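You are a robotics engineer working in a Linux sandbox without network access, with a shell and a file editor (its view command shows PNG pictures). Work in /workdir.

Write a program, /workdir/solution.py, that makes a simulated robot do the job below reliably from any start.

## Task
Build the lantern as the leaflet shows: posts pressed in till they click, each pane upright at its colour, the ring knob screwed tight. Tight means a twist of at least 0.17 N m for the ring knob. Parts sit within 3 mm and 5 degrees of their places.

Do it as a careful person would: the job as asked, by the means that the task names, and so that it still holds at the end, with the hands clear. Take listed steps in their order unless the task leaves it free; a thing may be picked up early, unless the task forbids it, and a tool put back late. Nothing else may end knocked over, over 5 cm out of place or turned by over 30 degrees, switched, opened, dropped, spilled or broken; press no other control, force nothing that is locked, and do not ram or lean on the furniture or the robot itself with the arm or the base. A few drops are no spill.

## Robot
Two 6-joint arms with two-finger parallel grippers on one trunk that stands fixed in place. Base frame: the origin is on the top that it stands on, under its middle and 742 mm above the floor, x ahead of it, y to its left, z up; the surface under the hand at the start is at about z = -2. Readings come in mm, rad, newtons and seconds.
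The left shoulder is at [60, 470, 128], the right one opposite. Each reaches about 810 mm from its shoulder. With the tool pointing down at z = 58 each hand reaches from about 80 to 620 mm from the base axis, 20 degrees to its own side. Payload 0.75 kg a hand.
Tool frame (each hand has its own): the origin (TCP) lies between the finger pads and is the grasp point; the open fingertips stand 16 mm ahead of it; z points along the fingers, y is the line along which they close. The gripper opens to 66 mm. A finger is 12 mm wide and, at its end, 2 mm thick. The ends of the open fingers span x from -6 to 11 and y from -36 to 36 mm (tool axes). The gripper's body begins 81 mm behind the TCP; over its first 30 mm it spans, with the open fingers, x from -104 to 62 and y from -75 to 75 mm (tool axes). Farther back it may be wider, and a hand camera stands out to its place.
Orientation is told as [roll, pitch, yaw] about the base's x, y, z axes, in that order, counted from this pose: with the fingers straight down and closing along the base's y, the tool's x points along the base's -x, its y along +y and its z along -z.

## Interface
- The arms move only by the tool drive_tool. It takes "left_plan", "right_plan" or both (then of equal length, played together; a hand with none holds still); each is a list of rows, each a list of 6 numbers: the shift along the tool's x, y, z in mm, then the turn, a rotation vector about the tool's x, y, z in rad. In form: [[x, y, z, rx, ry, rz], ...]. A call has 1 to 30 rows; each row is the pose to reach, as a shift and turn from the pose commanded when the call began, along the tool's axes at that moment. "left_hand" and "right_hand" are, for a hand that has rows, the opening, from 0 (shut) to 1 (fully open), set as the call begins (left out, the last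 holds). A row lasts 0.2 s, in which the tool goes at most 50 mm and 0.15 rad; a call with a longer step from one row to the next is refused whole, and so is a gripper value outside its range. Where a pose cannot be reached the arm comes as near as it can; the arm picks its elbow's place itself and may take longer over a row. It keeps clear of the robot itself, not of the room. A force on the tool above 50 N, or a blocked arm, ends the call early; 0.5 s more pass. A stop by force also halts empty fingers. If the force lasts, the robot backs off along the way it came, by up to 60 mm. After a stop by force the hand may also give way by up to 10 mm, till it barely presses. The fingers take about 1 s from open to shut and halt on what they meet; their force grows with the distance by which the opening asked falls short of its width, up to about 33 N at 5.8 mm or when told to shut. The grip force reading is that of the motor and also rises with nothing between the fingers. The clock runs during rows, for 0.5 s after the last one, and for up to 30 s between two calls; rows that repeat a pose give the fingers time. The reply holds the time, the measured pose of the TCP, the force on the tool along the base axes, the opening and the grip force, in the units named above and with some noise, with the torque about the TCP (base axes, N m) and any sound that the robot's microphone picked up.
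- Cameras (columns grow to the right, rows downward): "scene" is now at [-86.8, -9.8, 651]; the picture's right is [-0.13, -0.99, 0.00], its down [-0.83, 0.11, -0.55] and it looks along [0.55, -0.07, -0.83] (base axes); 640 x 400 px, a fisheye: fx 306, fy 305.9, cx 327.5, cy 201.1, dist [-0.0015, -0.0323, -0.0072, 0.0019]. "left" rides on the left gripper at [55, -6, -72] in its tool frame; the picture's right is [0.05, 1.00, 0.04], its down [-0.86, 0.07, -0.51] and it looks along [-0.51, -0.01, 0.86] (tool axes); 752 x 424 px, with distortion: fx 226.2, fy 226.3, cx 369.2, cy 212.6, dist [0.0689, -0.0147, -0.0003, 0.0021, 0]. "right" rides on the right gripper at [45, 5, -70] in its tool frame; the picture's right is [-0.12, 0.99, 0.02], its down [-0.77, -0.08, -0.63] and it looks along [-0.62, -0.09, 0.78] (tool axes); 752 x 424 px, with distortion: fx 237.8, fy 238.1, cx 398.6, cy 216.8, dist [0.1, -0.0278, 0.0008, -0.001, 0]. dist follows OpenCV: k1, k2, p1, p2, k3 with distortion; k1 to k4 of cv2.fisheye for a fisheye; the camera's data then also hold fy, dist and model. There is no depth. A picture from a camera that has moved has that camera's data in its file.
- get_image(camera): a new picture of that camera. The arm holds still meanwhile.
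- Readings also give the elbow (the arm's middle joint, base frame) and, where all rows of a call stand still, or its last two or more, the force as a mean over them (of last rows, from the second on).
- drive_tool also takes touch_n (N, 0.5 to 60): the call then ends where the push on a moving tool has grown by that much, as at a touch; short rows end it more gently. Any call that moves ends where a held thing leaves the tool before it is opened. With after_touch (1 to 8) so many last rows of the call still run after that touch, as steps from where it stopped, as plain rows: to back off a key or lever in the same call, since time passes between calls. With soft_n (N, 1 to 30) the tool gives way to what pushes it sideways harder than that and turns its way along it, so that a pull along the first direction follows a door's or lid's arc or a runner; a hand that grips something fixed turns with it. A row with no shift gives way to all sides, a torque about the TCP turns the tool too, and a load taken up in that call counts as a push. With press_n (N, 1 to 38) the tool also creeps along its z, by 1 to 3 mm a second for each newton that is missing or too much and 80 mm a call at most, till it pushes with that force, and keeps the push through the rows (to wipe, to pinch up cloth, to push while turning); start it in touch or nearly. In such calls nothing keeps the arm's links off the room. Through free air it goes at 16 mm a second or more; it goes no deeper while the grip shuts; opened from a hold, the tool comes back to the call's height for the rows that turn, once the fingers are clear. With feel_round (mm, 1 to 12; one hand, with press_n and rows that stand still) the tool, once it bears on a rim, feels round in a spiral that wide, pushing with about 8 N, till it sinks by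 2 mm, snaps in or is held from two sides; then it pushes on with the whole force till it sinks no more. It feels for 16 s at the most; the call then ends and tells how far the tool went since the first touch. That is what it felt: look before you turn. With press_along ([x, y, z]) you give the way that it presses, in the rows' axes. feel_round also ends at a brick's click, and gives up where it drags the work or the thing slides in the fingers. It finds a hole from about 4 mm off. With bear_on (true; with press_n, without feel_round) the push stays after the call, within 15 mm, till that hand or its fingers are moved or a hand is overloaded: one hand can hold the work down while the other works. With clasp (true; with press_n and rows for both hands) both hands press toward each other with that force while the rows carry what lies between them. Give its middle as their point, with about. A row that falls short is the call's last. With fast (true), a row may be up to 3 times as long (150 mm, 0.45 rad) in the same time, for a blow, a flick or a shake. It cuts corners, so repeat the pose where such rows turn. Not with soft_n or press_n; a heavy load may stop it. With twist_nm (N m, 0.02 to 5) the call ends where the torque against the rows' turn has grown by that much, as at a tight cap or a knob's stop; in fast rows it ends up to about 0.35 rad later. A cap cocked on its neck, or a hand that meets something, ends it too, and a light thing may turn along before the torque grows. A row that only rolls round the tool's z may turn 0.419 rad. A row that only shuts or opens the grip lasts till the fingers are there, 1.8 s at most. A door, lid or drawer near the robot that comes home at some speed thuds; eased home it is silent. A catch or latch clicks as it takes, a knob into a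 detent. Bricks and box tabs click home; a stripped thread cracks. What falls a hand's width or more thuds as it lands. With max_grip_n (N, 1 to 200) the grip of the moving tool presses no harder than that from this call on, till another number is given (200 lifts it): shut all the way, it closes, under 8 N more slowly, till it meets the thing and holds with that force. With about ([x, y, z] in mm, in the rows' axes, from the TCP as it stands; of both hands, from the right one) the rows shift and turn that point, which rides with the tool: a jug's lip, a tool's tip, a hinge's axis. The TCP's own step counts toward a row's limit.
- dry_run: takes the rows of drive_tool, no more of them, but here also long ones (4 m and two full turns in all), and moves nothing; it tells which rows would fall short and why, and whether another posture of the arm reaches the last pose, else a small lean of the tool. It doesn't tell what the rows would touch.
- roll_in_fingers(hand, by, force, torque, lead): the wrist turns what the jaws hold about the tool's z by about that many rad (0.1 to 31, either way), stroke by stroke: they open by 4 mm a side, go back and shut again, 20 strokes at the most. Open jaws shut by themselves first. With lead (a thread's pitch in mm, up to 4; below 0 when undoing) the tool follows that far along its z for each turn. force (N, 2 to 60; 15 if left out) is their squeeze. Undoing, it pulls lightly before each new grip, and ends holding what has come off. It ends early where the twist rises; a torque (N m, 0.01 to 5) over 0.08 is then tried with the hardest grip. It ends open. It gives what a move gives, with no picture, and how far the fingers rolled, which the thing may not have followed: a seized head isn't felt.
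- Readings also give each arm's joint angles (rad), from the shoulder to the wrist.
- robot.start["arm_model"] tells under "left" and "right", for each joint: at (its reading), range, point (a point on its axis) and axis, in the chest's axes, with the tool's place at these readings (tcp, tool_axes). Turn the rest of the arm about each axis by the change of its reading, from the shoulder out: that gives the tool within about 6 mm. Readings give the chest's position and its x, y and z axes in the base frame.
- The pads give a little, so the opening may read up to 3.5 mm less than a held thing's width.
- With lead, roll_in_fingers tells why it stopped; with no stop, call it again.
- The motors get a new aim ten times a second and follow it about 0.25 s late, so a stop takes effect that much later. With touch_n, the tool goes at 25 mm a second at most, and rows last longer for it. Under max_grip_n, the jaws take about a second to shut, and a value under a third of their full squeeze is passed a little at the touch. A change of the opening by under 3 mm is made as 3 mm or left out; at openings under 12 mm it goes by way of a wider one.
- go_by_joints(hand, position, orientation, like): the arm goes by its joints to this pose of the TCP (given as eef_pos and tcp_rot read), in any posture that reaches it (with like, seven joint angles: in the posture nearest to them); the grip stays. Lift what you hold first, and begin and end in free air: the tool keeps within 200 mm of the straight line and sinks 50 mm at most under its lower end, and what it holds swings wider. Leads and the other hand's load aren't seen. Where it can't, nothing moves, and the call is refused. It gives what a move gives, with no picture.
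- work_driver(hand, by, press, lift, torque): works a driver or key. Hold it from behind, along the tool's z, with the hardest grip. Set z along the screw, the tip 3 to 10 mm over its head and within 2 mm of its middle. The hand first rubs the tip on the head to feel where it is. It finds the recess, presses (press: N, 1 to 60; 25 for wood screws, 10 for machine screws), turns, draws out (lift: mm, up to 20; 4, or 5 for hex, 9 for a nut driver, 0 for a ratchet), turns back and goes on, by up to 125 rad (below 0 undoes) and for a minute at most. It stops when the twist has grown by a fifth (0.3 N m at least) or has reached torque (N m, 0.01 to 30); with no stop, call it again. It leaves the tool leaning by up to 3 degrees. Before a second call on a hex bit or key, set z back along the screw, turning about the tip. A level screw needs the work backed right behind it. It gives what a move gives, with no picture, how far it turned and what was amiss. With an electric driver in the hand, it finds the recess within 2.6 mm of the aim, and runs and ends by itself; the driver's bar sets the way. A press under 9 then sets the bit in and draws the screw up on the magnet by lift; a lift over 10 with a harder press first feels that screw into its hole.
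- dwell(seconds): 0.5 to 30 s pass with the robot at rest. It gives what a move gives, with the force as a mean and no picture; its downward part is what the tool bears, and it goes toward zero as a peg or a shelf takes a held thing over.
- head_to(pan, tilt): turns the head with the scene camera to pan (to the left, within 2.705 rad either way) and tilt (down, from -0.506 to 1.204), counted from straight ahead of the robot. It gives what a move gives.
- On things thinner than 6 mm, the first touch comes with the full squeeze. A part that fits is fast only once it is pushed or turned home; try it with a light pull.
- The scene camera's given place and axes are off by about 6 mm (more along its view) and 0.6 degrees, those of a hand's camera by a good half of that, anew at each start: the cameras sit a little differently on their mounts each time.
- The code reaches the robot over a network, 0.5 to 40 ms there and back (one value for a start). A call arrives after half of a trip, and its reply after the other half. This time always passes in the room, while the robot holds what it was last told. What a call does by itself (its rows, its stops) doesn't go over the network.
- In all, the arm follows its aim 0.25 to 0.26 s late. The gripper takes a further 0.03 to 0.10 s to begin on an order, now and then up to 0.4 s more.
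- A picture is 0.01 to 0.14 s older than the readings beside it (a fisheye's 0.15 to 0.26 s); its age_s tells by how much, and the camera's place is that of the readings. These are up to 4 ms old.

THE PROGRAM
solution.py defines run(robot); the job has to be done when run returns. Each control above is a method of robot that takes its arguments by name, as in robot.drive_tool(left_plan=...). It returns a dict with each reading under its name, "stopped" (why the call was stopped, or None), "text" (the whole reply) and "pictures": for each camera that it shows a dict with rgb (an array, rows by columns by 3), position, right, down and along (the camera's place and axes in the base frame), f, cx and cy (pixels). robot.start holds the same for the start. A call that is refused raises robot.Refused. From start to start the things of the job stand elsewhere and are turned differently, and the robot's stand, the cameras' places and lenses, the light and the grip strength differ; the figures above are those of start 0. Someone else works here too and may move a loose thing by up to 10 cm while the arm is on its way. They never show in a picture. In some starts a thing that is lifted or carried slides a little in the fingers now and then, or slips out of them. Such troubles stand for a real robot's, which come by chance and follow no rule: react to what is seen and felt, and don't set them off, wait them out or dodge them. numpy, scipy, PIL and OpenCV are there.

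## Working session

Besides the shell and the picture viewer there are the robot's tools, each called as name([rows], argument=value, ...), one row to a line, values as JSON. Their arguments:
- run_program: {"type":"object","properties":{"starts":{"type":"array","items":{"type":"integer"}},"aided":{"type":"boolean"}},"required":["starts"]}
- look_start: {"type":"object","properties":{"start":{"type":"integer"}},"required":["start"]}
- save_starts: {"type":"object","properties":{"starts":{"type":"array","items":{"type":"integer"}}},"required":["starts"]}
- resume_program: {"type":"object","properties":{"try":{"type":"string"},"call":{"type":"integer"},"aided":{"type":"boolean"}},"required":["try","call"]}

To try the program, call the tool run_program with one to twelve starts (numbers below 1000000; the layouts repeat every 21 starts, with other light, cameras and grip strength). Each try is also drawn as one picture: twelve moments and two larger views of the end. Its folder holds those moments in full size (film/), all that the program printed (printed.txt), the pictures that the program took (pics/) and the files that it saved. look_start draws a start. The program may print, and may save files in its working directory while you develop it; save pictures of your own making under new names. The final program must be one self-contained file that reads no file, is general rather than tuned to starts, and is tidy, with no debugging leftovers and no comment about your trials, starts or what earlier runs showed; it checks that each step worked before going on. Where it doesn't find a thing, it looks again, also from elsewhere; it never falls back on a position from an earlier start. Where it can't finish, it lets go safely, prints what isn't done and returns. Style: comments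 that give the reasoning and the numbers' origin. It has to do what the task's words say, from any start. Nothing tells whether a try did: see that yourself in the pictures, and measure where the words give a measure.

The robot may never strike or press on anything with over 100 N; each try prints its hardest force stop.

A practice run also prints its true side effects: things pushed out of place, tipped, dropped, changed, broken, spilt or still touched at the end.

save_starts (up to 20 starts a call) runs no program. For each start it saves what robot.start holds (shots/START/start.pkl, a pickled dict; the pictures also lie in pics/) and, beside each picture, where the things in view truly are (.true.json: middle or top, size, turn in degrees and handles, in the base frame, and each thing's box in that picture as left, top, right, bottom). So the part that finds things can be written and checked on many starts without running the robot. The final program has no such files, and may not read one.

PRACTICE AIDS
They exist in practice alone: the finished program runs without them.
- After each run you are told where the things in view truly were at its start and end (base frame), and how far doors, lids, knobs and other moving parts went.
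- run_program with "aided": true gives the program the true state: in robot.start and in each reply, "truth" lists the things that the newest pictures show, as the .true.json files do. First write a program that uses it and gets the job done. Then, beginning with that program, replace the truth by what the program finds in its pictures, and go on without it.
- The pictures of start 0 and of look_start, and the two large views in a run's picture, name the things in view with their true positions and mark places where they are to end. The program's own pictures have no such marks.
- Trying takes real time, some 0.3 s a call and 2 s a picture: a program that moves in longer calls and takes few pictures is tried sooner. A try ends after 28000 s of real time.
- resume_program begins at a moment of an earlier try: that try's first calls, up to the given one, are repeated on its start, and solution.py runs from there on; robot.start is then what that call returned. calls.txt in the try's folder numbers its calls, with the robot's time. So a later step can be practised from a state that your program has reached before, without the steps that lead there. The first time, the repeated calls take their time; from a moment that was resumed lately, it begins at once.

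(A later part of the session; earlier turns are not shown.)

```bash
cd /workdir && sed -n 1,560p solution.py
```

```text
"""Builds the lantern kit: posts, candle, panes, top frame, roof and ring knob, in the leaflet's order.

The arms are soft, and their readings are millimetres and degrees off, while the parts fit to about a
millimetre. So everything is measured by the cameras: the edges of a model of each part are fitted to
the pictures, and one Kalman filter holds the parts' poses together with the errors of arms and cameras.
One hand carries a part while the other hand's camera watches it go in. Each step is checked by sight,
by the fingers' opening, by the click or by the twist, and is done anew from how things stand if it failed.
"""

import contextlib
import itertools

import cv2
import numpy as np
from scipy.sparse.csgraph import dijkstra
from scipy.spatial import ConvexHull
from scipy.spatial.transform import Rotation

# ----------------------------------------------------------------------------
# Poses: 4 x 4 matrices or stacks of them; lengths in mm, angles in rad
# ----------------------------------------------------------------------------

DEG = np.pi / 180
QUARTERS = np.arange(4) * np.pi / 2
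UP = np.array([0.0, 0.0, 1.0])
RANDOM = np.random.default_rng(0)


def norm(v):
    return np.sqrt(np.sum(np.square(v), axis=-1))


def unit(v):
    return np.asarray(v, float) / np.maximum(norm(v), 1e-9)[..., None]


def vector(*parts):
    return np.stack(np.broadcast_arrays(*parts), axis=-1).astype(float)


def combinations(*ranges):
    """Every combination of the values given, as one flat array for each range."""
    return [grid.ravel() for grid in np.meshgrid(*ranges, indexing="ij")]


def pose(rotation, place=(0, 0, 0)):
    T = np.zeros(np.broadcast_shapes(np.shape(rotation)[:-2], np.shape(place)[:-1]) + (4, 4))
    T[..., :3, :3], T[..., :3, 3], T[..., 3, 3] = rotation, place, 1
    return T


def place_of(T):
    return T[..., :3, 3]


def shift(x=0.0, y=0.0, z=0.0):
    return pose(np.eye(3), vector(x, y, z))


def from_six(v):
    """The pose for a shift and a rotation vector."""
    v = np.array(v, float)
    rotation = Rotation.from_rotvec(v[..., 3:].reshape(-1, 3)).as_matrix()
    return pose(rotation.reshape(v.shape[:-1] + (3, 3)), v[..., :3])


def to_six(T):
    spin = Rotation.from_matrix(T[..., :3, :3].reshape(-1, 3, 3)).as_rotvec()
    return np.concatenate([place_of(T), spin.reshape(T.shape[:-2] + (3,))], axis=-1)


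def turn(x=0.0, y=0.0, z=0.0):
    """The pose that turns by the rotation vector (x, y, z)."""
    return from_six(vector(0, 0, 0, x, y, z))


def standing(x, y, z=0.0, yaw=0.0):
    return from_six(vector(x, y, z, 0, 0, yaw))


def inv(T):
    back = np.swapaxes(T[..., :3, :3], -1, -2)
    return pose(back, -(back @ T[..., :3, 3:])[..., 0])


def sized(T, scale):
    """The same pose with its shift scaled."""
    return pose(T[..., :3, :3], place_of(T) * np.asarray(scale)[..., None])


def apply(T, points):
    """Carries a point, or rows of points, out of the frame T."""
    points = np.asarray(points, float)
    if points.ndim == 1:
        return T[..., :3, :3] @ points + place_of(T)
    return points @ np.swapaxes(T[..., :3, :3], -1, -2) + place_of(T)[..., None, :]


def gap(A, B):
    """Distance and angle between two poses."""
    v = to_six(inv(A) @ B)
    return norm(v[..., :3]), norm(v[..., 3:])


def yaw_of(T):
    return np.arctan2(T[..., 1, 0] - T[..., 0, 1], T[..., 0, 0] + T[..., 1, 1])


def tilt_of(T):
    return np.arccos(np.clip(T[..., 2, 2], -1, 1))


def wrap(angle, period=2 * np.pi):
    return (angle + period / 2) % period - period / 2


# ----------------------------------------------------------------------------
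# The arms. The link lengths are those of robot.start["arm_model"].
# ----------------------------------------------------------------------------

SIDE = {"left": -1, "right": 1}  # the left arm's rolling joints count the other way round
OTHER = {"left": "right", "right": "left"}
SHOULDER = {hand: shift(60, -470 * side, 128) for hand, side in SIDE.items()}
ELBOW_OFFSET, LINK, HAND_LENGTH = 59.55, 300.0, 199.75
FINGERS_DOWN = pose(np.diag([-1.0, 1.0, -1.0]))
FULL_OPENING, FINGERTIP = 66.0, 16.3

# The joints' ranges less a margin. The elbow is never quite stretched, and the wrist stays
# bent to one side: where it is straight, its two rolling joints would have to whirl round.
LOWEST = np.array([-2.2, -0.8, 0.45, -2.2, 0.25, -2.95])
HIGHEST = np.array([2.4, 1.15, 2.9, 2.2, 2.12, 2.95])


def links(hand, q):
    """The frames of the six links and of the tool at the joint angles q."""
    q, side = np.moveaxis(np.asarray(q, float), -1, 0), SIDE[hand]
    steps = [SHOULDER[hand] @ turn(z=side * q[0]), turn(y=q[1]),
             from_six(vector(ELBOW_OFFSET, 0, LINK, 0, q[2], 0)), standing(0, 0, LINK, side * q[3]),
             turn(y=q[4]), turn(z=side * q[5]), shift(z=HAND_LENGTH)]
    return list(itertools.accumulate(steps, np.matmul))


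def forward(hand, q):
    return links(hand, q)[-1]


def inverse(hand, T):
    """Joint angles for the tool pose T, elbow up. Out of reach they fail in_range."""
    side = SIDE[hand]
    x, y, z = np.moveaxis(apply(T, [0, 0, -HAND_LENGTH]) - place_of(SHOULDER[hand]), -1, 0)
    upper, kink = np.hypot(ELBOW_OFFSET, LINK), np.arctan2(ELBOW_OFFSET, LINK)
    bend = np.arccos(np.clip((x * x + y * y + z * z - upper ** 2 - LINK ** 2) / (2 * upper * LINK), -1, 1))
    lean = np.arctan2(np.hypot(x, y), z) - np.arctan2(LINK * np.sin(bend), upper + LINK * np.cos(bend))
    waist = np.arctan2(y, x)
    W = inv(turn(z=waist) @ turn(y=lean + bend)) @ T
    return vector(side * waist, lean - kink, bend + kink, side * np.arctan2(W[..., 1, 2], W[..., 0, 2]),
                  tilt_of(W), side * np.arctan2(W[..., 2, 1], -W[..., 2, 0]))


def leeway(q):
    """How far the tightest joint is from the end of its range."""
    return np.minimum(q - LOWEST, HIGHEST - q).min(axis=-1)


def in_range(q):
    return leeway(q) > 0


def aimed(yaw=0.0, pitch=0.0, roll=0.0):
    """A tool orientation: fingers down, swung up by pitch toward the heading yaw, then rolled."""
    return turn(z=yaw) @ turn(y=-np.asarray(pitch)) @ FINGERS_DOWN @ turn(z=roll)


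def beads(first, last, count):
    """A row of balls, each as x, y, z and radius."""
    return np.linspace(first, last, count)


def hand_balls(opening, lens):
    """Balls that fill the gripper, in the tool's frame; lens is where its camera sits."""
    finger = np.vstack([beads((5.5, 1.5, 14, 2.5), (11, 10.5, -22, 8), 7),
                        beads((0, 1.5, 14, 2.5), (-9, 10.5, -22, 8), 7),
                        beads((11, 15, -34, 11), (11, 16, -60, 14), 3),
                        beads((-12, 15, -34, 11), (-18, 16, -60, 14), 3)]) + [0, opening / 2, 0, 0]
    return np.vstack([finger, finger * [1, -1, 1, 1],
                      beads((8, -56, -90, 21), (8, 56, -90, 21), 5),
                      beads((-18, -56, -90, 21), (-18, 56, -90, 21), 5),
                      beads((-5, -54, -112, 30), (-5, 54, -112, 30), 4),
                      beads((0, 0, -122, 32), (-40, 0, -122, 31), 2),
                      beads((-85, -8, -129, 37), (-85, 8, -129, 37), 2),
                      beads((32, 0, -88, 10), (lens[0] + 5, lens[1], lens[2] - 10, 15), 2)])


LINK_BALLS = {1: beads((0, 0, 60, 44), (0, 0, 300, 32), 6),
              2: beads((0, 0, 0, 46), (0, 0, 300, 35), 8),
              4: beads((0, 0, 35, 36), (-15, 0, 55, 36), 2)}
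POLE_BALLS = beads((0, 0, 60, 26), (-140, 0, 620, 34), 15)  # the pole that carries the head


def carried(T, balls):
    """Balls carried out of the frame T."""
    middles = apply(T, balls[:, :3])
    return np.concatenate([middles, np.broadcast_to(balls[:, 3:], middles.shape[:-1] + (1,))], axis=-1)


# ----------------------------------------------------------------------------
# Shapes, measured in close pictures of the kit at the size whose base is 156 mm wide.
# All parts of a kit share one scale, which is found anew each time.
# ----------------------------------------------------------------------------


class Shape:
    """Points on edges (to fit to pictures), convex solids (that hide and collide) and coloured spots.

    An edge point with a radius lies on the axis of something round and stands for its outline,
    the sign telling on which side.
    """

    def __init__(self):
        self.points, self.ways, self.radii = np.zeros((0, 3)), np.zeros((0, 3)), np.zeros(0)
        self.solids, self.corners, self.spots = [], np.zeros((0, 3)), {}

    def edge(self, points, ways, radius=0.0):
        for r in {radius, -radius}:
            self.points = np.vstack([self.points, points])
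            self.ways = np.vstack([self.ways, np.broadcast_to(unit(ways), points.shape)])
            self.radii = np.r_[self.radii, np.full(len(points), r)]

    def line(self, a, b, count, radius=0.0):
        self.edge(np.linspace(a, b, count + 2)[1:-1], np.subtract(b, a), radius)

    def loop(self, corners, *counts):
        for i, corner in enumerate(corners):
            self.line(corners[i - 1], corner, counts[i % len(counts)])

    def circle(self, T, size, count, radius=0.0):
        rim = disc(size, 0, count)
        self.edge(apply(T, rim), np.cross(UP, rim) @ T[:3, :3].T, radius)

    def solid(self, *corners):
        corners = np.vstack(corners)
        self.solids.append(np.unique(ConvexHull(corners).equations.round(5), axis=0))
        self.corners = np.vstack([self.corners, corners])

    def block(self, half_x, half_y, low, high, along_y, along_x, along_z):
        bottom, top = oblong(half_x, half_y, low), oblong(half_x, half_y, high)
        self.loop(bottom, along_y, along_x)
        self.loop(top, along_y, along_x)
        for a, b in zip(bottom, top):
            self.line(a, b, along_z)

    def drum(self, radius, low, high, around, along):
        self.circle(shift(z=low), radius, around)
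        self.circle(shift(z=high), radius, around)
        self.line([0, 0, low], [0, 0, high], along, radius)
        self.solid(disc(radius, low), disc(radius, high))

    def spot(self, colour, points):
        self.spots[colour] = np.vstack([self.spots.get(colour, np.zeros((0, 3))), points])

    def outline(self, eye):
        """The edge points, those of round bodies moved out to where the eye's rays graze them."""
        to_eye = eye - self.points
        to_eye -= self.ways * np.sum(to_eye * self.ways, axis=1, keepdims=True)
        share = np.minimum(abs(self.radii) / np.maximum(norm(to_eye), 1e-6), 1)[:, None]
        toward, radii = unit(to_eye), self.radii[:, None]
        return self.points + abs(radii) * share * toward + radii * np.sqrt(1 - share ** 2) * np.cross(self.ways, toward)

    def hides(self, points, eye, margin):
        """Whether a solid, grown by the margin, lies between each point and the eye."""
        hidden = False
        for planes in self.solids:
            outside = points @ planes[:, :3].T + planes[:, 3] - margin
            rate = (eye - points) @ planes[:, :3].T + 1e-9
            crossing = -outside / rate
            enters = np.where(rate < 0, crossing, 0).max(axis=-1)
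            hidden = hidden | (enters < np.where(rate > 0, crossing, 1).min(axis=-1))
        return hidden

    def distance(self, points):
        """How far outside the shape each point lies, at the least."""
        return np.min([(points @ planes[:, :3].T + planes[:, 3]).max(axis=-1) for planes in self.solids], axis=0)


def oblong(half_x, half_y, z):
    return vector(half_x * np.array([1, -1, -1, 1]), half_y * np.array([1, 1, -1, -1]), z)


def disc(radius, z, count=16):
    angles = np.arange(count) * 2 * np.pi / count
    return vector(radius * np.cos(angles), radius * np.sin(angles), z)


def box(half_x, half_y, low, high):
    return np.vstack([oblong(half_x, half_y, low), oblong(half_x, half_y, high)])


COLOURS = ("red", "green", "blue", "yellow")  # of the base's sides, anticlockwise from its x axis
BASE_TOP, POST_PITCH, RING_RADIUS, RING_HEIGHT = 24.0, 60.0, 25.0, 10.0
TENON, POST_HEIGHT, PIN, PIN_RADIUS = 14.0, 150.0, 10.0, 3.4
PANE_HALF, PANE_HEIGHT = 54.4, 148.0
FRAME_HEIGHT = 14.0
CANDLE_RADIUS, CANDLE_HEIGHT = 20.0, 70.0
ROOF_PLUG, ROOF_TOP, STUD_TOP = 7.0, 69.3, 80.0
NUT_RADIUS, NUT_HEIGHT, NECK_TOP = 13.7, 13.2, 21.0


def base_shape(half=78.0, strip=35.0, strip_from=66.0, strip_drop=11.7, socket=5.3, bore=21.0):
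    shape, top = Shape(), BASE_TOP
    shape.loop(oblong(half, half, top), 16)
    shape.loop(oblong(half, half, 0), 6)
    shape.solid(box(half, half, 0, top))
    for T, colour in zip(turn(z=QUARTERS), COLOURS):
        shape.line(*apply(T, [[half, half, 0], [half, half, top]]), 2)
        shape.line(*apply(T, [[strip_from, -strip, top + 0.3], [strip_from, strip, top + 0.3]]), 8)
        shape.line(*apply(T, [[half + 0.3, -strip, top - strip_drop], [half + 0.3, strip, top - strip_drop]]), 6)
        for y in (-strip, strip):
            shape.line(*apply(T, [[strip_from, y, top + 0.3], [half, y, top + 0.3]]), 3)
            shape.line(*apply(T, [[half + 0.3, y, top], [half + 0.3, y, top - strip_drop]]), 3)
        shape.loop(apply(T @ shift(POST_PITCH, POST_PITCH), oblong(socket, socket, top)), 3)
        shape.spot(colour, apply(T, vector(72, [-22, 0, 22], top)))
        shape.spot("slate", apply(T, [[48, 0, top], [42, 42, top]]))
    shape.circle(shift(z=top + RING_HEIGHT), RING_RADIUS, 20)
    shape.circle(shift(z=top + RING_HEIGHT), bore, 20)
    shape.solid(disc(RING_RADIUS, top), disc(RING_RADIUS, top + RING_HEIGHT))
    return shape


def post_shape(half=10.0, core=5.0, groove=2.6, mouth=4.3, lead=4.0, chamfer=1.5, pin=PIN_RADIUS):
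    shape, top = Shape(), POST_HEIGHT
    for T in turn(z=QUARTERS):
        shape.line(*apply(T, [[half, half, 0], [half, half, top]]), 22)
        shape.line(*apply(T, [[core, core, chamfer - TENON], [core, core, 0]]), 4)
        shape.line(*apply(T, [[core, -core, chamfer - TENON], [core, core, chamfer - TENON]]), 3)
        for side in (-1, 1):
            shape.line(*apply(T, [[half, side * groove, 0], [half, side * groove, top - lead]]), 9)
            shape.line(*apply(T, [[half, side * groove, 0], [half, side * half, 0]]), 2)
            shape.line(*apply(T, [[half, side * mouth, top], [half, side * half, top]]), 2)
    shape.line([0, 0, top], [0, 0, top + PIN - chamfer], 4, pin)
    shape.circle(shift(z=top + PIN), pin - chamfer, 6)
    shape.solid(box(half, half, 0, top))
    shape.solid(box(core, core, chamfer - TENON, 0), oblong(core - chamfer, core - chamfer, -TENON))
    shape.solid(disc(pin, top, 8), disc(pin, top + PIN - chamfer, 8), disc(pin - chamfer, top + PIN, 8))
    shape.spot("shaded wood", vector(0, 0, np.linspace(20, 135, 4)))
    return shape


def pane_shape(half=2.0):
    shape = Shape()
    shape.block(PANE_HALF, half, 0, PANE_HEIGHT, 2, 18, 18)
    shape.solid(box(PANE_HALF, half, 0, PANE_HEIGHT))
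    shape.spot("table", vector([-70, 70, 0, 0], 0, [74, 74, -15, PANE_HEIGHT + 15]))  # round it, should it lie flat
    return shape


def frame_shape(half=75.0, inner=50.4, hole=4.1):
    shape = Shape()
    shape.block(half, half, 0, FRAME_HEIGHT, 12, 12, 2)
    shape.block(inner, inner, 0, FRAME_HEIGHT, 8, 8, 0)
    for T in turn(z=QUARTERS):
        for z in (0, FRAME_HEIGHT):
            shape.circle(T @ shift(POST_PITCH, POST_PITCH, z), hole, 6)
        shape.solid(apply(T @ shift((half + inner) / 2), box((half - inner) / 2, half, 0, FRAME_HEIGHT)))
        shape.spot("wood", apply(T, vector(63, [-40, -14, 14, 40], FRAME_HEIGHT)))
        shape.spot("table", apply(T, [[25, 25, 0], [96, 0, 0]]))
    return shape


def candle_shape(chamfer=2.3):
    shape = Shape()
    shape.drum(CANDLE_RADIUS, chamfer, CANDLE_HEIGHT - chamfer, 28, 12)
    shape.solid(disc(CANDLE_RADIUS - chamfer, 0), disc(CANDLE_RADIUS - chamfer, CANDLE_HEIGHT))
    shape.spot("wax", np.vstack([disc(13, CANDLE_HEIGHT, 6), disc(10, 25, 3)]))
    return shape


def roof_shape(half=80.0, eaves=3.0, crown=20.0, ridge=45.3, chimney=17.0, stud=2.9, plug=50.0):
    shape = Shape()
    foot, head = oblong(half, half, ROOF_PLUG + eaves), oblong(crown, crown, ridge)
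    shape.loop(oblong(half, half, ROOF_PLUG), 14)
    shape.loop(foot, 14)
    shape.loop(head, 3)
    for a, b in zip(foot, head):
        shape.line(a, b, 8)
    shape.solid(oblong(half, half, ROOF_PLUG), foot, head)
    shape.drum(chimney, ridge, ROOF_TOP, 14, 5)
    shape.drum(stud, ROOF_TOP, STUD_TOP, 6, 3)
    shape.block(plug, plug, 0, ROOF_PLUG, 6, 6, 2)
    shape.solid(box(plug, plug, 0, ROOF_PLUG))
    shape.spot("copper", np.vstack([oblong(68, 68, 18), disc(68, 18, 4), disc(40, 38, 8)]))
    shape.spot("table", disc(104, 0, 4))
    return shape


def knob_shape(neck=7.0, ring_middle=35.2, ring=16.8, wire=2.4):
    shape, ring_pose = Shape(), shift(z=ring_middle) @ turn(x=np.pi / 2)
    shape.drum(NUT_RADIUS, 0, NUT_HEIGHT, 20, 6)
    shape.solid(disc(NUT_RADIUS - 1, NUT_HEIGHT), disc(neck, NECK_TOP))
    shape.circle(shift(z=NECK_TOP), neck, 8)
    shape.circle(ring_pose, ring, 22, wire)
    for T in ring_pose @ turn(z=np.arange(6) * np.pi / 3) @ shift(0.94 * ring):  # six bars within the wire
        shape.solid(apply(T, box(1, ring / 2, -1, 1)))
    shape.spot("brass", np.vstack([disc(7, 7, 5), apply(ring_pose, disc(ring, 0, 6))]))
    shape.spot("table", [[0, 0, ring_middle], [26, 0, 10], [-26, 0, 10]])
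    return shape


def holder_shape(half_x, half_y, height):
    shape = Shape()
    shape.block(half_x, half_y, 0, height, 9, 14, 2)
    shape.solid(box(half_x, half_y, 0, height))
    x, y = combinations(np.linspace(8 - half_x, half_x - 8, 5), [8 - half_y, half_y - 8])
    shape.spot("pine", vector(x, y, height))
    shape.spot("table", vector(1.3 * x, y * (half_y + 25) / (half_y - 8), 0))
    return shape


def fingers_shape(opening):
    """The straight edges of both fingers that their own camera sees, and the fingers' bulk."""
    shape = Shape()
    for side in (-1, 1):
        def at(*points):
            return (np.array(points) + [0, opening / 2, 0]) * [1, side, 1]
        tip = at((8.2, 0, 16.3), (-1.7, 0, 16.3), (8.2, 2, 16.3), (-1.7, 2, 16.3))
        knee = at((16, 5, -34), (-20, 5, -34), (18.4, 24.2, -34), (-20, 24.2, -34))
        bulge = at(*itertools.product((24, -25), (6.5, 27.5), (-41,)), *itertools.product((25, -33), (7, 28), (-70,)))
        shape.line(*at((8.17, 2.05, 16.3), (17.5, 22.3, -29.8)), 14)
        shape.line(*at((-2.3, 0.1, 14.4), (-25.5, 6.7, -49.3)), 14)
        shape.line(*at((8.17, -0.1, 16.3), (-2.3, -0.1, 16.4)), 5)
        shape.solid(tip, knee)
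        shape.solid(knee, bulge)
    return shape


def leaflet_shape(half=210.0, depth=193.0, height=266.0):
    """The board leans back along y. Its size varies apart from the kit's, so its solid is made larger."""
    def on_board(x, up):
        return vector(x, np.multiply(up, depth), np.multiply(up, height))

    shape = Shape()
    shape.loop(on_board([half, -half, -half, half], [0, 0, 0.98, 0.98]), 12)
    shape.loop(on_board([136, 65, 65, 136], [0.05, 0.05, 0.25, 0.25]), 6)  # the picture of the roof from above
    shape.solid(oblong(half + 25, depth / 2 + 12, 0) + [0, depth / 2, 0],
                oblong(half + 25, 8, height + 18) + [0, depth + 8, 0])
    shape.spot("wood", on_board([78, 78, 123, 123, -103, -103, -155, -52, 50],
                                [0.09, 0.21, 0.09, 0.21, 0.13, 0.2, 0.41, 0.46, 0.46]))
    shape.spot("paper", on_board(*combinations([-195, -105, 0, 105, 195], [0.37, 0.48, 0.76])))
    shape.spot("paper", on_board(*combinations([-180, -40, 40, 180], [0.1, 0.2])))
    return shape


def room_shape():
    """The railing and wall by the table, from where the line of the leaflet's foot meets the table's right edge."""
    shape = Shape()
    shape.solid(box(2000, 100, -50, 310) + [0, 325, 0])
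    shape.solid(box(300, 1500, -50, 1500) + [305, 0, 0])
    return shape


def stand_shape():
    """The robot's foot and the two arms' plates and turrets, in the base frame."""
    shape = Shape()
    shape.solid(disc(56, -10), disc(56, 45))
    for shoulder in SHOULDER.values():
        shape.solid(box(150, 102, -10, 20) + [12, shoulder[1, 3], 0])
        shape.solid(box(112, 55, 0, 80) + [3, shoulder[1, 3], 0])
    return shape


# ----------------------------------------------------------------------------
# Pictures
# ----------------------------------------------------------------------------


def sample(image, pixels, method=cv2.INTER_LINEAR):
    """The image's values at a two-dimensional array of pixel positions; zero outside it."""
    return cv2.remap(image, np.clip(pixels, -9, 9999).astype(np.float32), None, method)


def given_pose(data):
    u, _, v = np.linalg.svd(np.array([data["right"], data["down"], data["along"]]).T)
    return pose(u @ v, data["position"])


class Picture:
    """A picture with its lens, and with how the arms and fingers stood."""

    def __init__(self, camera, data, joints, openings):
        self.camera, self.joints, self.openings = camera, dict(joints), dict(openings)
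        self.given = given_pose(data)
        self.rgb = data["rgb"].astype(np.float32)
        # Colour counts more than brightness for edges: shading and highlights change only the latter.
        self.vivid = 2.2 * self.rgb - 1.4 * self.rgb.mean(axis=2, keepdims=True)
        self.size = np.array(self.rgb.shape[1::-1])
        self.focal = np.array([data["f"], data.get("fy", data["f"])])
        self.centre = np.array([data["cx"], data["cy"]])
        self.dist, self.fisheye = data.get("dist", np.zeros(5)), data.get("model") == "fisheye"
        self.grains = {}

    def project(self, points):
        """Pixel positions of points that are given in the camera's frame."""
        depth, k = np.maximum(points[..., 2], 1e-3), self.dist
        x, y = points[..., 0] / depth, points[..., 1] / depth
        r2 = x * x + y * y + 1e-12
        if self.fisheye:
            angle = np.arctan(np.sqrt(r2))
            a2 = angle * angle
            gain = angle * (1 + a2 * (k[0] + a2 * (k[1] + a2 * (k[2] + a2 * k[3])))) / np.sqrt(r2)
            return vector(x * gain, y * gain) * self.focal + self.centre
        capped = np.minimum(r2, 4.0)  # far outside the picture the polynomial would fold back into it
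        gain = np.maximum(1 + capped * (k[0] + capped * (k[1] + capped * k[4])), 0.7)
        u = x * gain + 2 * k[2] * x * y + k[3] * (r2 + 2 * x * x)
        v = y * gain + 2 * k[3] * x * y + k[2] * (r2 + 2 * y * y)
        return vector(u, v) * self.focal + self.centre

    def shows(self, points, border=5):
        """Whether points in the camera's frame lie in the well-drawn part of the picture."""
        pixels = self.project(points)
        ahead = points[..., 2] > (0.42 if self.fisheye else 0.55) * norm(points)
        return ahead & np.all((pixels > border) & (pixels < self.size - 1 - border), axis=-1)

    def grain(self, blur):
        """Which way the edges run: cosine and sine of twice the gradient's angle, faded where it is weak."""
        if not self.grains:
            soft = cv2.GaussianBlur(self.vivid, (0, 0), 0.8)
            gx, gy = cv2.Sobel(soft, -1, 1, 0) / 8, cv2.Sobel(soft, -1, 0, 1) / 8
            power = (gx * gx + gy * gy).sum(axis=2) + 0.4 * (soft.mean(axis=2) + 10)
            self.grains[0] = np.dstack([(gx * gx - gy * gy).sum(axis=2) / power, 2 * (gx * gy).sum(axis=2) / power])
        if blur not in self.grains:
            self.grains[blur] = cv2.GaussianBlur(self.grains[0], (0, 0), blur)
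        return self.grains[blur]

    def nearest_edges(self, pixels, normals, reach):
        """Along each normal: the offset of the likeliest edge within reach, and its clearness from 0 to 1."""
        steps = np.arange(-reach - 1, reach + 1.01, 0.5)
        line = pixels[:, None] + steps[:, None] * normals[:, None]
        along = (normals[:, ::-1] * [1, -1])[:, None]
        profile = np.mean([sample(self.vivid, np.clip(line + k * along, 1, self.size - 3), cv2.INTER_CUBIC)
                           for k in (-1.2, 0, 1.2)], axis=0)
        slope = norm(profile[:, 2:] - profile[:, :-2])
        before, here, after, steps = slope[:, :-2], slope[:, 1:-1], slope[:, 2:], steps[2:-2]
        contrast = here * (here >= before) * (here > after) / np.sqrt(abs(profile[:, 2:-2].mean(axis=2)) + 10)
        clearness = contrast ** 3 / (contrast ** 3 + 1)
        best = np.arange(len(pixels)), np.argmax(clearness * np.exp(-0.8 * (steps / reach) ** 2), axis=1)
        before, here, after = before[best], here[best], after[best]
        peak = np.clip(0.25 * (before - after) / np.minimum(before - 2 * here + after, -1e-6), -1, 1)
        return steps[best[1]] + peak, clearness[best]


# ----------------------------------------------------------------------------
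# What is where: one Kalman filter over the robot's own errors and the things' poses
# ----------------------------------------------------------------------------

# The state's layout, and for each part the standard deviation before anything is seen.
SCALE, TABLE = 0, 1
FIT = slice(2, 9)  # what a single fit may be off by, in pose and scale, however many edges it has
SCENE = slice(9, 15)
ARM = {"left": slice(15, 43), "right": slice(43, 71)}
FIT_DOUBT = [0.12, 0.12, 0.12, 0.0015, 0.0015, 0.0015, 0.002]
SCENE_DOUBT = [5, 5, 9, 0.009, 0.009, 0.009]
```

```bash
cd /workdir && sed -n 561,1080p solution.py
```

```text
# Within an arm's part: the joints' zero points, their sag under the arm's weight, how the arm sits
# on its stand, how the camera sits on the hand, and a rest that changes from posture to posture.
ZERO, SAG, STAND, LENS, REST = slice(0, 6), slice(6, 10), slice(10, 16), slice(16, 22), slice(22, 28)
REST_DOUBT = np.array([0.35, 0.35, 0.35, 0.002, 0.002, 0.002])
ARM_DOUBT = np.r_[0.016, 0.012, 0.012, 0.042, 0.038, 0.05, 0.002, 0.003, 0.008, 0.006,
                  2.5, 2.5, 2.5, 0.009, 0.009, 0.003, 2.5, 2.5, 5, 0.006, 0.006, 0.006, REST_DOUBT]
LINK_MASSES = {1: (0.8, (15, 0, 200)), 2: (0.35, (0, 0, 100)), 3: (0.4, (0, 0, -50)), 5: (0.8, (0, 0, 75))}


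def weight_torques(hand, q):
    """The torque (N m) of the arm's own weight on each joint."""
    frames, torques = links(hand, q), []
    for joint, axis in enumerate((2, 1, 1, 2, 1, 2)):
        moment = sum(mass * (apply(frames[link], middle) - place_of(frames[joint]))
                     for link, (mass, middle) in LINK_MASSES.items() if link >= joint)
        sign = SIDE[hand] if axis == 2 else 1
        torques.append(9.81e-3 * sign * np.sum(np.cross(UP, moment) * frames[joint][..., :3, axis], axis=-1))
    return vector(*torques)


def doubt(across, up, tilt, yaw):
    """Standard deviations of a pose, from mm and degrees."""
    return np.array([across, across, up, tilt * DEG, tilt * DEG, yaw * DEG])


class Thing:
    """Its pose is that of its parent, times seat, times the filter's correction, times lie.

    The parent is the table (None), a hand (its name) or another thing. A part of the lantern
    has a kind, and belongs at the pose home on the thing that is its bed; once checked there, it
    is built. Its origin is the parent, seat and lie from which it was last taken.
    """

    def __init__(self, name, shape, states):
        self.name, self.shape, self.states = name, shape, states
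        self.kind = self.bed = self.home = self.origin = None
        self.parent, self.seat, self.lie, self.scaled = None, np.eye(4), np.eye(4), True
        self.known = self.seen_close = self.built = False


class World:
    def __init__(self, mounts):
        self.mounts = mounts  # each hand camera in its tool's frame, as the robot tells it
        self.spread = np.diag(np.r_[0.05, 5, FIT_DOUBT, SCENE_DOUBT, ARM_DOUBT, ARM_DOUBT] ** 2)
        self.state = np.zeros(len(self.spread))
        self.state[[SCALE, TABLE]] = 1, -4
        self.things, self.joints, self.openings, self.table_end = [], {}, {}, None
        self.fingers, self.leaflet = self.add("fingers", None), self.add("leaflet", leaflet_shape())
        self.fingers.scaled = self.leaflet.scaled = False

    @property
    def scale(self):
        return self.state[SCALE]

    @property
    def table(self):
        return self.state[TABLE]

    def add(self, name, shape):
        self.things.append(Thing(name, shape, slice(len(self.state), len(self.state) + 6)))
        self.state, self.spread = np.pad(self.state, (0, 6)), np.pad(self.spread, (0, 6))
        return self.things[-1]

    def known(self):
        return [thing for thing in self.things if thing.known]

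    def forget(self, states, deviations):
        self.state[states], self.spread[states], self.spread[:, states] = 0, 0, 0
        self.loosen(states, deviations)

    def loosen(self, states, deviations):
        self.spread[states, states] += np.diag(np.square(deviations))

    def put(self, thing, parent, seat, deviations, lie=np.eye(4)):
        thing.parent, thing.seat, thing.lie, thing.known = parent, seat, lie, thing is not self.fingers
        self.forget(thing.states, deviations)

    def beliefs(self):
        return self.state.copy(), self.spread.copy(), [dict(vars(thing)) for thing in self.things]

    def take_back(self, beliefs):
        self.state, self.spread = beliefs[0].copy(), beliefs[1].copy()
        for thing, fields in zip(self.things, beliefs[2]):
            vars(thing).update(fields)

    @contextlib.contextmanager
    def supposing(self):
        """Whatever is put or seen within this block is taken back at its end."""
        before = self.beliefs()
        try:
            yield
        finally:
            self.take_back(before)

    def moved(self, hand, q, opening):
        """Takes in an arm's readings. The farther it went, the less of its rest error stays."""
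        kept = np.exp(-norm(q - self.joints.get(hand, q)) / 1.5)
        rest = slice(ARM[hand].start + REST.start, ARM[hand].stop)
        self.state[rest] *= kept
        self.spread[rest] *= kept
        self.spread[:, rest] *= kept
        self.loosen(rest, REST_DOUBT * np.sqrt(1 - kept ** 2))
        self.joints[hand], self.openings[hand] = q, opening

    # -- True poses, for the filter's state or for a stack of states

    def tool(self, hand, q=None, state=None):
        q = self.joints[hand] if q is None else q
        error = (self.state if state is None else state)[..., ARM[hand]]
        angles = q + error[..., ZERO]
        angles[..., 1:5] += error[..., SAG] * weight_torques(hand, q)[..., 1:5]
        stand = SHOULDER[hand] @ from_six(error[..., STAND]) @ inv(SHOULDER[hand])
        return stand @ forward(hand, angles) @ from_six(error[..., REST])

    def joints_for(self, hand, T):
        """The joint readings at which the tool truly is at T."""
        q = wanted = inverse(hand, T)
        for _ in range(4):
            q = q + wrap(wanted - inverse(hand, self.tool(hand, q)))
        return q

    def lens(self, hand, state=None):
        return self.mounts[hand] @ from_six((self.state if state is None else state)[..., ARM[hand]][..., LENS])

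    def camera(self, picture, state=None):
        if picture.camera == "scene":
            return picture.given @ from_six((self.state if state is None else state)[..., SCENE])
        return self.tool(picture.camera, picture.joints[picture.camera], state) @ self.lens(picture.camera, state)

    def pose(self, thing, joints=None, state=None):
        state = self.state if state is None else state
        if thing.parent is None:
            seat = shift(z=state[..., TABLE]) @ thing.seat
        elif thing.parent in SIDE:
            seat = self.tool(thing.parent, (joints or self.joints)[thing.parent], state) @ thing.seat
        else:
            seat = self.pose(thing.parent, joints, state) @ sized(thing.seat, state[..., SCALE])
        return seat @ from_six(state[..., thing.states]) @ sized(thing.lie, state[..., SCALE])

    def size(self, thing):
        return self.scale if thing.scaled else 1.0

    def whole(self, thing):
        """The thing and all that is built onto it."""
        children = [other for other in self.things if other.built and other.parent is thing]
        return [thing] + [part for child in children for part in self.whole(child)]

    def held(self, hand):
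        return next((thing for thing in self.known() if thing.parent == hand), None)

    def on(self, thing, T):
        """The true pose of a frame that is given in the thing's own measures."""
        return self.pose(thing) @ sized(T, self.scale)

    def arm_balls(self, hand, frames, opening):
        parts = [carried(frames[link], balls) for link, balls in LINK_BALLS.items()]
        parts.append(carried(frames[-1], hand_balls(opening, place_of(self.lens(hand)))))
        return np.concatenate(parts, axis=-2)

    def posture(self, hand, q=None):
        """The joint angles at which a flawless arm would have its tool where this one truly has it."""
        return inverse(hand, self.tool(hand, q))

    def standing_arm(self, hand, q, opening):
        return self.arm_balls(hand, links(hand, self.posture(hand, q)), opening)

    # -- Seeing

    def hidden(self, picture, points, thing=None):
        """Whether an arm or another thing lies between each point and the camera."""
        eye = place_of(self.camera(picture))
        hidden = np.zeros(len(points), bool)
        for hand, q in picture.joints.items():
            if hand == picture.camera:
                to_tool = inv(self.tool(hand, q))
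                hidden |= fingers_shape(picture.openings[hand]).hides(apply(to_tool, points), apply(to_tool, eye), 1.0)
            else:
                hidden |= behind_balls(points, eye, self.standing_arm(hand, q, picture.openings[hand]), 2.0)
        for other in self.known():
            if other is not thing:
                to_other, size = inv(self.pose(other, picture.joints)), self.size(other)
                hidden |= other.shape.hides(apply(to_other, points) / size, apply(to_other, eye) / size, 1.0)
        return hidden

    def relation(self, picture, thing, state):
        """The thing's pose in the camera's frame, its scale, and how these seven change with the state."""
        step = 1e-5
        states = state + step * np.eye(len(state) + 1, len(state), -1)
        T = inv(self.camera(picture, states)) @ self.pose(thing, picture.joints, states)
        T = T @ from_six(states[:, FIT][:, :6])
        scales = (states[:, SCALE] if thing.scaled else 1) + states[:, FIT][:, 6]
        return T[0], scales[0], np.c_[to_six(inv(T[0]) @ T[1:]), scales[1:] - scales[0]].T / step

    def visible_edges(self, picture, thing, T, scale):
        """The whole thing's edge points that show at the pose T in the camera's frame, and their normals there."""
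        parts, points, ways = self.whole(thing), [], []
        # What hides parts of a whole is mostly its other parts, and those are known only at the pose believed so far.
        in_room = self.camera(picture) @ T if len(parts) == 1 else self.pose(thing, picture.joints)
        for part in parts:
            within, shape = sized(inv(self.pose(thing)) @ self.pose(part), 1 / scale), part.shape
            eye = apply(inv(within), place_of(inv(T)) / scale)
            outline = shape.outline(eye)
            seen = picture.shows(apply(T, apply(within, outline) * scale)) & ~shape.hides(outline, eye, -0.15)
            seen &= abs(np.sum(unit(eye - outline) * shape.ways, axis=1)) < 0.995
            if thing is not self.fingers:
                seen[seen] = ~self.hidden(picture, apply(in_room, apply(within, outline[seen]) * scale), part)
            points.append(apply(within, outline[seen]))
            ways.append(shape.ways[seen] @ within[:3, :3].T)
        points, ways = np.vstack(points), np.vstack(ways)
        along = picture.project(apply(T, (points + 0.1 * ways) * scale)) - picture.project(apply(T, points * scale))
        return points, unit(along)[:, ::-1] * [-1, 1]

    def see(self, picture, thing, least=0.55):
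        """Fits the thing's edges to the picture. If they fit, the filter learns from it.

        Returns the share of its edges that match, 0 if it is not seen, or None if too little of it is in view.
        """
        self.forget(FIT, FIT_DOUBT)
        T, scale, J = self.relation(picture, thing, self.state)
        points, normals = self.visible_edges(picture, thing, T, scale)
        if len(points) < (18 if len(self.whole(thing)) == 1 else 50):
            return None
        change = search_edges(picture, T, scale, points, normals, J @ self.spread @ J.T)
        found, found_scale, state = T @ from_six(change[:6]), scale + change[6], self.state
        for _ in range(2):
            wanted = np.r_[to_six(inv(T) @ found), found_scale - scale] + J @ (state - self.state)
            state = self.state + self.spread @ J.T @ np.linalg.solve(J @ self.spread @ J.T, wanted)
            T, scale, J = self.relation(picture, thing, state)
        for reach in (4, 3, 2, 2, 1.5):
            points, normals = self.visible_edges(picture, thing, T, scale) if reach != 2 else (points, normals)
            if len(points) < 15:
                return None
            pixels = projections(picture, T, scale, points, 1e-4 * np.eye(8, 7, -1))
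            slopes = np.sum((pixels[1:] - pixels[0]) * normals, axis=2).T / 1e-4
            offsets, clearness = picture.nearest_edges(pixels[0], normals, reach)
            # Half a pixel of noise for each point, and less trust in those that stray.
            weights = clearness / (1 + (offsets / (0.4 * reach)) ** 2) ** 2 / 0.5 ** 2
            information = slopes.T @ (slopes * weights[:, None])
            pull = slopes.T @ (weights * offsets) + information @ J @ (state - self.state)
            gain = self.spread @ J.T @ np.linalg.inv(np.eye(7) + information @ J @ self.spread @ J.T)
            state, spread = self.state + gain @ pull, self.spread - gain @ information @ J @ self.spread
            T, scale, J = self.relation(picture, thing, state)
        change = J @ (state - self.state)
        surprise = change @ np.linalg.solve(J @ self.spread @ J.T, change)
        match = edge_match(picture, pixels[0], normals, offsets, clearness)
        if match < least or surprise > 45:
            return 0.0
        self.state, self.spread = state, (spread + spread.T) / 2
        thing.seen_close |= not picture.fisheye
        return match


def behind_balls(points, eye, balls, margin):
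    """Whether one of the balls, grown by the margin, lies between each point and the eye."""
    rays = points - eye
    middles = balls[..., :3] - eye
    along = np.clip(unit(rays) @ np.swapaxes(middles, -1, -2), 0, norm(rays)[..., None])
    off = np.sum(middles ** 2, axis=-1)[..., None, :] - along * (2 * unit(rays) @ np.swapaxes(middles, -1, -2) - along)
    return np.any(off < (balls[..., 3] + margin) ** 2, axis=-1)


def projections(picture, T, scale, points, changes):
    """Where the points show for each change of pose and scale."""
    return picture.project(apply(T @ from_six(changes[:, :6]), points * (scale + changes[:, 6, None, None])))


def doubled(normals):
    return vector(normals[..., 0] ** 2 - normals[..., 1] ** 2, 2 * normals[..., 0] * normals[..., 1])


def edge_match(picture, pixels, normals, offsets, clearness):
    """The share of edge points that lie on an edge of the picture which runs their way."""
    runs_along = np.sum(unit(sample(picture.grain(0.7), pixels[None])[0]) * doubled(normals), axis=1) > 0.75
    return np.mean(runs_along & (abs(offsets) < 1.0) & (clearness > 0.1))


def search_edges(picture, T, scale, points, normals, spread):
    """The change of pose and scale, within the spread, that lays the edges best on the picture's.

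    Draws changes at random, keeps the best and draws again ever more closely round them.
    """
    chosen = np.unique(np.linspace(0, len(points) - 1, 90).astype(int))
    points, normals, root = points[chosen], normals[chosen], np.linalg.cholesky(spread + 1e-12 * np.eye(7))
    pixels = projections(picture, T, scale, points, np.vstack([np.zeros(7), 0.01 * root.T]))
    motion = np.sum((pixels[1:] - pixels[0]) * normals, axis=2) / 0.01
    power, modes = np.linalg.eigh(motion @ motion.T / len(points))
    sway, root = np.sqrt(np.maximum(power, 1e-9)), root @ modes  # pixels for a standard deviation of each mode
    if sway.max() < 0.8:
        return np.zeros(7)
    count = int(np.clip(60 * np.prod(np.maximum(sway / 1.5, 1)), 300, 5000))
    draws = np.vstack([np.zeros(7), 1.3 * RANDOM.normal(size=(count, 7))])
    for blur in (4, 3, 2.5, 2, 1.5, 1, 1):
        if blur > max(sway.max() / 2, 1.5):
            continue
        grain = sample(picture.grain(blur), projections(picture, T, scale, points, draws @ root.T))
        score = np.mean(np.sum(grain * doubled(normals), axis=2), axis=1) - 0.004 * np.sum(draws ** 2, axis=1)
        best = draws[np.argsort(-score)[:25]]
        near = np.repeat(best, min(count // 12, 50), axis=0)
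        draws = np.vstack([best, near + RANDOM.normal(size=near.shape) * np.minimum(0.6 * blur / sway, 0.5)])
    return root @ best[0]


# ----------------------------------------------------------------------------
# Finding a thing anywhere on the table, by its colours and then its edges
# ----------------------------------------------------------------------------

# Each material's redness, yellowness and brightness as logarithms of ratios, less the table's.
# Taken against the table they hardly change with the light or the camera.
TINTS = {"table": (0, 0, 0), "slate": (0.15, -0.09, -0.08), "wood": (0.44, 0.32, 0.03),
         "shaded wood": (0.46, 0.44, -0.6), "pine": (0.34, 0.3, 0.22), "copper": (0.51, 0.4, 0.1),
         "brass": (0.31, 0.58, 0.12), "wax": (0.22, 0.22, 0.68), "paper": (0.2, -0.01, 0.5),
         "red": (0.92, 0.5, 0.13), "green": (-0.12, 0.21, 0.32), "blue": (-0.14, -0.42, 0.45),
         "yellow": (0.34, 0.79, 0.42)}
TABLE_AREA = (-260, 660), (-760, 600)  # all that the arms can reach


def log_colours(rgb):
    red, green, blue = np.moveaxis(np.log(rgb + 12), -1, 0)
    return vector(red - green, (red + green) / 2 - blue, (red + green + blue) / 3)


def share_colours(patches):
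    """Deals the four colours out to four patches of pixels; None if that is not clear.

    Only the differences between the patches count, in which a camera's colour cast cancels.
    """
    if min(map(len, patches)) < 10:
        return None
    seen = np.array([log_colours(patch)[:, :2].mean(axis=0) for patch in patches])
    first, second = np.triu_indices(4, 1)

    def least_contrast(colours):
        expected = np.array([TINTS[colour][:2] for colour in colours])
        return np.sum((seen[first] - seen[second]) * unit(expected[first] - expected[second]), axis=1).min()

    best = max(itertools.permutations(COLOURS), key=least_contrast)
    return best if least_contrast(best) > 0.15 else None  # a quarter of what parts the two most alike


def tints(world, picture):
    """The picture's colours in the terms of TINTS."""
    image = log_colours(cv2.GaussianBlur(picture.rgb, (0, 0), 0.7))
    ground = vector(*combinations(np.arange(-50, 500, 15), np.arange(-500, 500, 15)), world.table)
    in_camera = apply(inv(world.camera(picture)), ground)
    seen = picture.shows(in_camera) & ~world.hidden(picture, ground)
    values = sample(image, picture.project(in_camera[seen])[None])[0] if seen.any() else image.reshape(-1, 3)
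    return image - np.median(values[values[:, 0] <= np.percentile(values[:, 0], 75)], axis=0)


def likeness(values, material):
    """From 0 to 1, how like the material the colours are. Strong colours vary more than pale ones."""
    tint = np.array(TINTS[material])
    width = np.array([0.07, 0.09, 0.4]) + np.array([0.09, 0.12, 0]) * norm(tint[:2])
    return np.exp(-0.5 * np.sum(((values - tint) / width) ** 2, axis=-1)).astype(np.float32)


def table_end(world, picture):
    """The frame of the leaflet, which stands square to the table, slid right as far as the table's colour goes."""
    reach = apply(inv(world.leaflet.seat), STAND_SHAPE.corners)[:, 0].max() + np.arange(0, 300, 5)
    ground = apply(world.pose(world.leaflet), vector(*combinations(reach, np.arange(-450, 150, 15)), 0))
    in_camera = apply(inv(world.camera(picture)), ground)
    like = likeness(sample(tints(world, picture), picture.project(in_camera)[None])[0] * [1, 1, 0.5], "table")
    votes = np.where(picture.shows(in_camera) & ~world.hidden(picture, ground), like - 0.3, 0.02)
    return world.leaflet.seat @ shift(reach[np.argmax(np.cumsum(votes.reshape(len(reach), -1).sum(axis=1)))])


def merged(parts, eyes):
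    """One shape to search for, out of (shape, pose) pairs, less what they hide from any of the eyes."""
    def in_sight(points):
        hidden = [shape.hides(apply(inv(T), points), apply(inv(T), eye), -0.5) for shape, T in parts for eye in eyes]
        return ~np.reshape(hidden, (-1, len(points))).any(axis=0)

    whole = Shape()
    for shape, T in parts:
        points, ways = apply(T, shape.points), shape.ways @ T[:3, :3].T
        for radius in set(abs(shape.radii)):
            chosen = (shape.radii == radius) & in_sight(points)
            whole.edge(points[chosen], ways[chosen], radius)
        for material, points in shape.spots.items():
            points = apply(T, points)[in_sight(apply(T, points))]
            if len(points) and (material != "table" or shape is parts[0][0]):
                whole.spot(material, points)
    return whole


def unexplained(world, picture):
    """A mask that is zero where known things show."""
    mask = np.ones(picture.rgb.shape[:2], np.float32)
    for thing in world.known():
        corners = apply(inv(world.camera(picture)) @ world.pose(thing), thing.shape.corners * world.scale)
        if thing.scaled and np.all(corners[:, 2] > 10):
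            cv2.fillConvexPoly(mask, cv2.convexHull(picture.project(corners).round().astype(np.int32)), 0)
    return mask


def likely_seats(world, picture, shape, scale, period):
    """Where on the table the shape may stand: (colour score, edge score, pose), the likeliest first.

    It looks the same after a turn by the period. With no period, its y axis points away from the robot.
    """
    image, mask = tints(world, picture), unexplained(world, picture)
    maps = {material: likeness(image, material) * mask for material in shape.spots}
    to_camera = inv(world.camera(picture)) @ shift(z=world.table)
    chosen = RANDOM.permutation(len(shape.points))[:200]

    def colour_score(seats, blur):
        T = to_camera @ standing(seats[:, 0], seats[:, 1], 0, seats[:, 2])
        means = [sample(cv2.GaussianBlur(maps[material], (0, 0), blur),
                        picture.project(apply(T, points * scale))).mean(axis=1)
                 for material, points in shape.spots.items()]
        return np.exp(np.mean(np.log(np.array(means) + 0.01), axis=0))  # all its colours have to be there

    def edge_score(seats, blur):
        T = to_camera @ standing(seats[:, 0], seats[:, 1], 0, seats[:, 2])
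        points = shape.outline(place_of(inv(T[0])) / scale)[chosen] * scale
        pixels = picture.project(apply(T, points))
        along = unit(picture.project(apply(T, points + shape.ways[chosen])) - pixels)
        return -np.mean(np.sum(sample(picture.grain(blur), pixels) * doubled(along), axis=2), axis=1)

    extent = norm(shape.points[:, :2]).max()
    step = 12 if extent > 60 else 7
    ground = vector(*combinations(np.arange(*TABLE_AREA[0], step), np.arange(*TABLE_AREA[1], step)), 0)
    ground = ground[picture.shows(apply(to_camera, ground))]
    if not len(ground):
        return []
    blur = float(np.clip(0.3 * step * picture.focal[0] / np.median(norm(apply(to_camera, ground))), 1, 6))
    if period is None:
        period, ground[:, 2] = 1.6, np.arctan2(-ground[:, 0], ground[:, 1]) - 0.8
    layers = [ground + [0, 0, yaw] for yaw in np.arange(0, period, 2 * step / extent)]
    seats, scores = np.vstack(layers), np.concatenate([colour_score(layer, blur) for layer in layers])
    seats, scores = seats[np.argsort(-scores)[:8000]], np.sort(scores)[::-1][:8000]
    scores *= np.concatenate([edge_score(seats[i:i + 1000], 3) for i in range(0, len(seats), 1000)])
    found = []
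    for _ in range(16):
        seat = seats[np.argmax(scores)]
        near = norm(seats[:, :2] - seat[:2]) < 1.8 * step
        near &= abs(wrap(seats[:, 2] - seat[2], period)) < 3 * step / extent
        scores[near] = -1
        for share, blur in ((1, 2.5), (0.7, 2), (0.5, 1.5), (0.3, 1.5), (0.2, 1), (0.1, 1)):
            jitter = RANDOM.normal(size=(60, 3)) * share * step * np.array([0.6, 0.6, 1 / extent])
            tries = np.vstack([seat, seat + jitter])
            colour, edge = colour_score(tries, 0.6 * blur), edge_score(tries, blur)
            best = np.argmax(colour * edge)
            seat = tries[best]
        found.append((colour[best], edge[best], standing(seat[0], seat[1], 0, seat[2])))
    return sorted(found, key=lambda entry: -entry[0] * entry[1])


# ----------------------------------------------------------------------------
# Free space, ways through it, and places to look from
# ----------------------------------------------------------------------------


class Trouble(Exception):
    """A step cannot go on as planned."""


class Missing(Trouble):
    def __init__(self, thing):
        super().__init__(f"the {thing.name} is not where it was")
        self.thing = thing


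STAND_SHAPE, ROOM_SHAPE = stand_shape(), room_shape()


def shape_balls(shape, scale):
    """A thing in the hand collides as its edges do."""
    return np.vstack([np.c_[shape.points, abs(shape.radii)][::3], np.pad(shape.corners[::2], ((0, 0), (0, 1)))]) * scale


def ball_gap(balls, others):
    """The least gap between two sets of balls, for each of a stack of the first."""
    a, b = balls[..., :3], others[..., :3]
    squares = np.sum(a * a, axis=-1)[..., None] + np.sum(b * b, axis=-1)[..., None, :] - 2 * a @ np.swapaxes(b, -1, -2)
    return (np.sqrt(abs(squares)) - balls[..., 3:] - others[..., None, :, 3]).min(axis=(-1, -2))


def shape_gap(balls, shape, T, scale):
    """The least gap between a shape at T and each of a stack of sets of balls."""
    points, radii = apply(inv(T), balls[..., :3]) / scale, balls[..., 3]
    gaps = np.maximum(shape.corners.min(axis=0) - points, points - shape.corners.max(axis=0)).max(axis=-1)
    near = gaps < radii + 40
    gaps[near] = shape.distance(points[near])
    return (gaps * scale - radii).min(axis=-1)


class Space:
    """The room that one arm has, as things and the other arm stand now."""

    def __init__(self, world, hand, opening=None, ignore=(), loaded=True, alone=False):
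        self.world, self.hand = world, hand
        self.opening = world.openings[hand] if opening is None else opening
        hands = (hand, OTHER[hand]) if alone else (hand,)
        things = [t for t in world.known() if t not in ignore and t.parent not in hands]
        self.solids = [(t.shape, world.pose(t), world.size(t)) for t in things]
        if world.table_end is not None:
            self.solids.append((ROOM_SHAPE, world.table_end, 1.0))
        self.balls = POLE_BALLS
        if not alone:
            self.balls = np.vstack([POLE_BALLS, world.standing_arm(OTHER[hand], None, world.openings[OTHER[hand]])])
        self.load, held = np.zeros((0, 4)), world.held(hand)
        if held and loaded:
            self.load = carried(inv(world.tool(hand)) @ world.pose(held), shape_balls(held.shape, world.scale))

    def clearance(self, q):
        """For rows of joint angles, the gap to the nearest obstacle; -99 where they are out of range."""
        result = np.full(len(q), -99.0)
        usable = np.flatnonzero(in_range(q) & in_range(q - self.world.state[ARM[self.hand]][ZERO]))
        for start in range(0, len(usable), 300):
            rows = usable[start:start + 300]
            frames = links(self.hand, q[rows])
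            balls = np.concatenate([self.world.arm_balls(self.hand, frames, self.opening),
                                    carried(frames[-1], self.load)], axis=1)
            # The robot refuses to come close to itself, so its own parts count as larger.
            # Only between a hand (from ball 16 on) and its own arm do the balls overstate the bulk.
            gaps = [(balls[..., 2] - balls[..., 3]).min(axis=1) - self.world.table,
                    ball_gap(balls, self.balls) - 22,
                    shape_gap(balls[:, 6:], STAND_SHAPE, np.eye(4), 1.0) - 22,
                    ball_gap(balls[:, 16:], balls[:, :11]) + 14]
```

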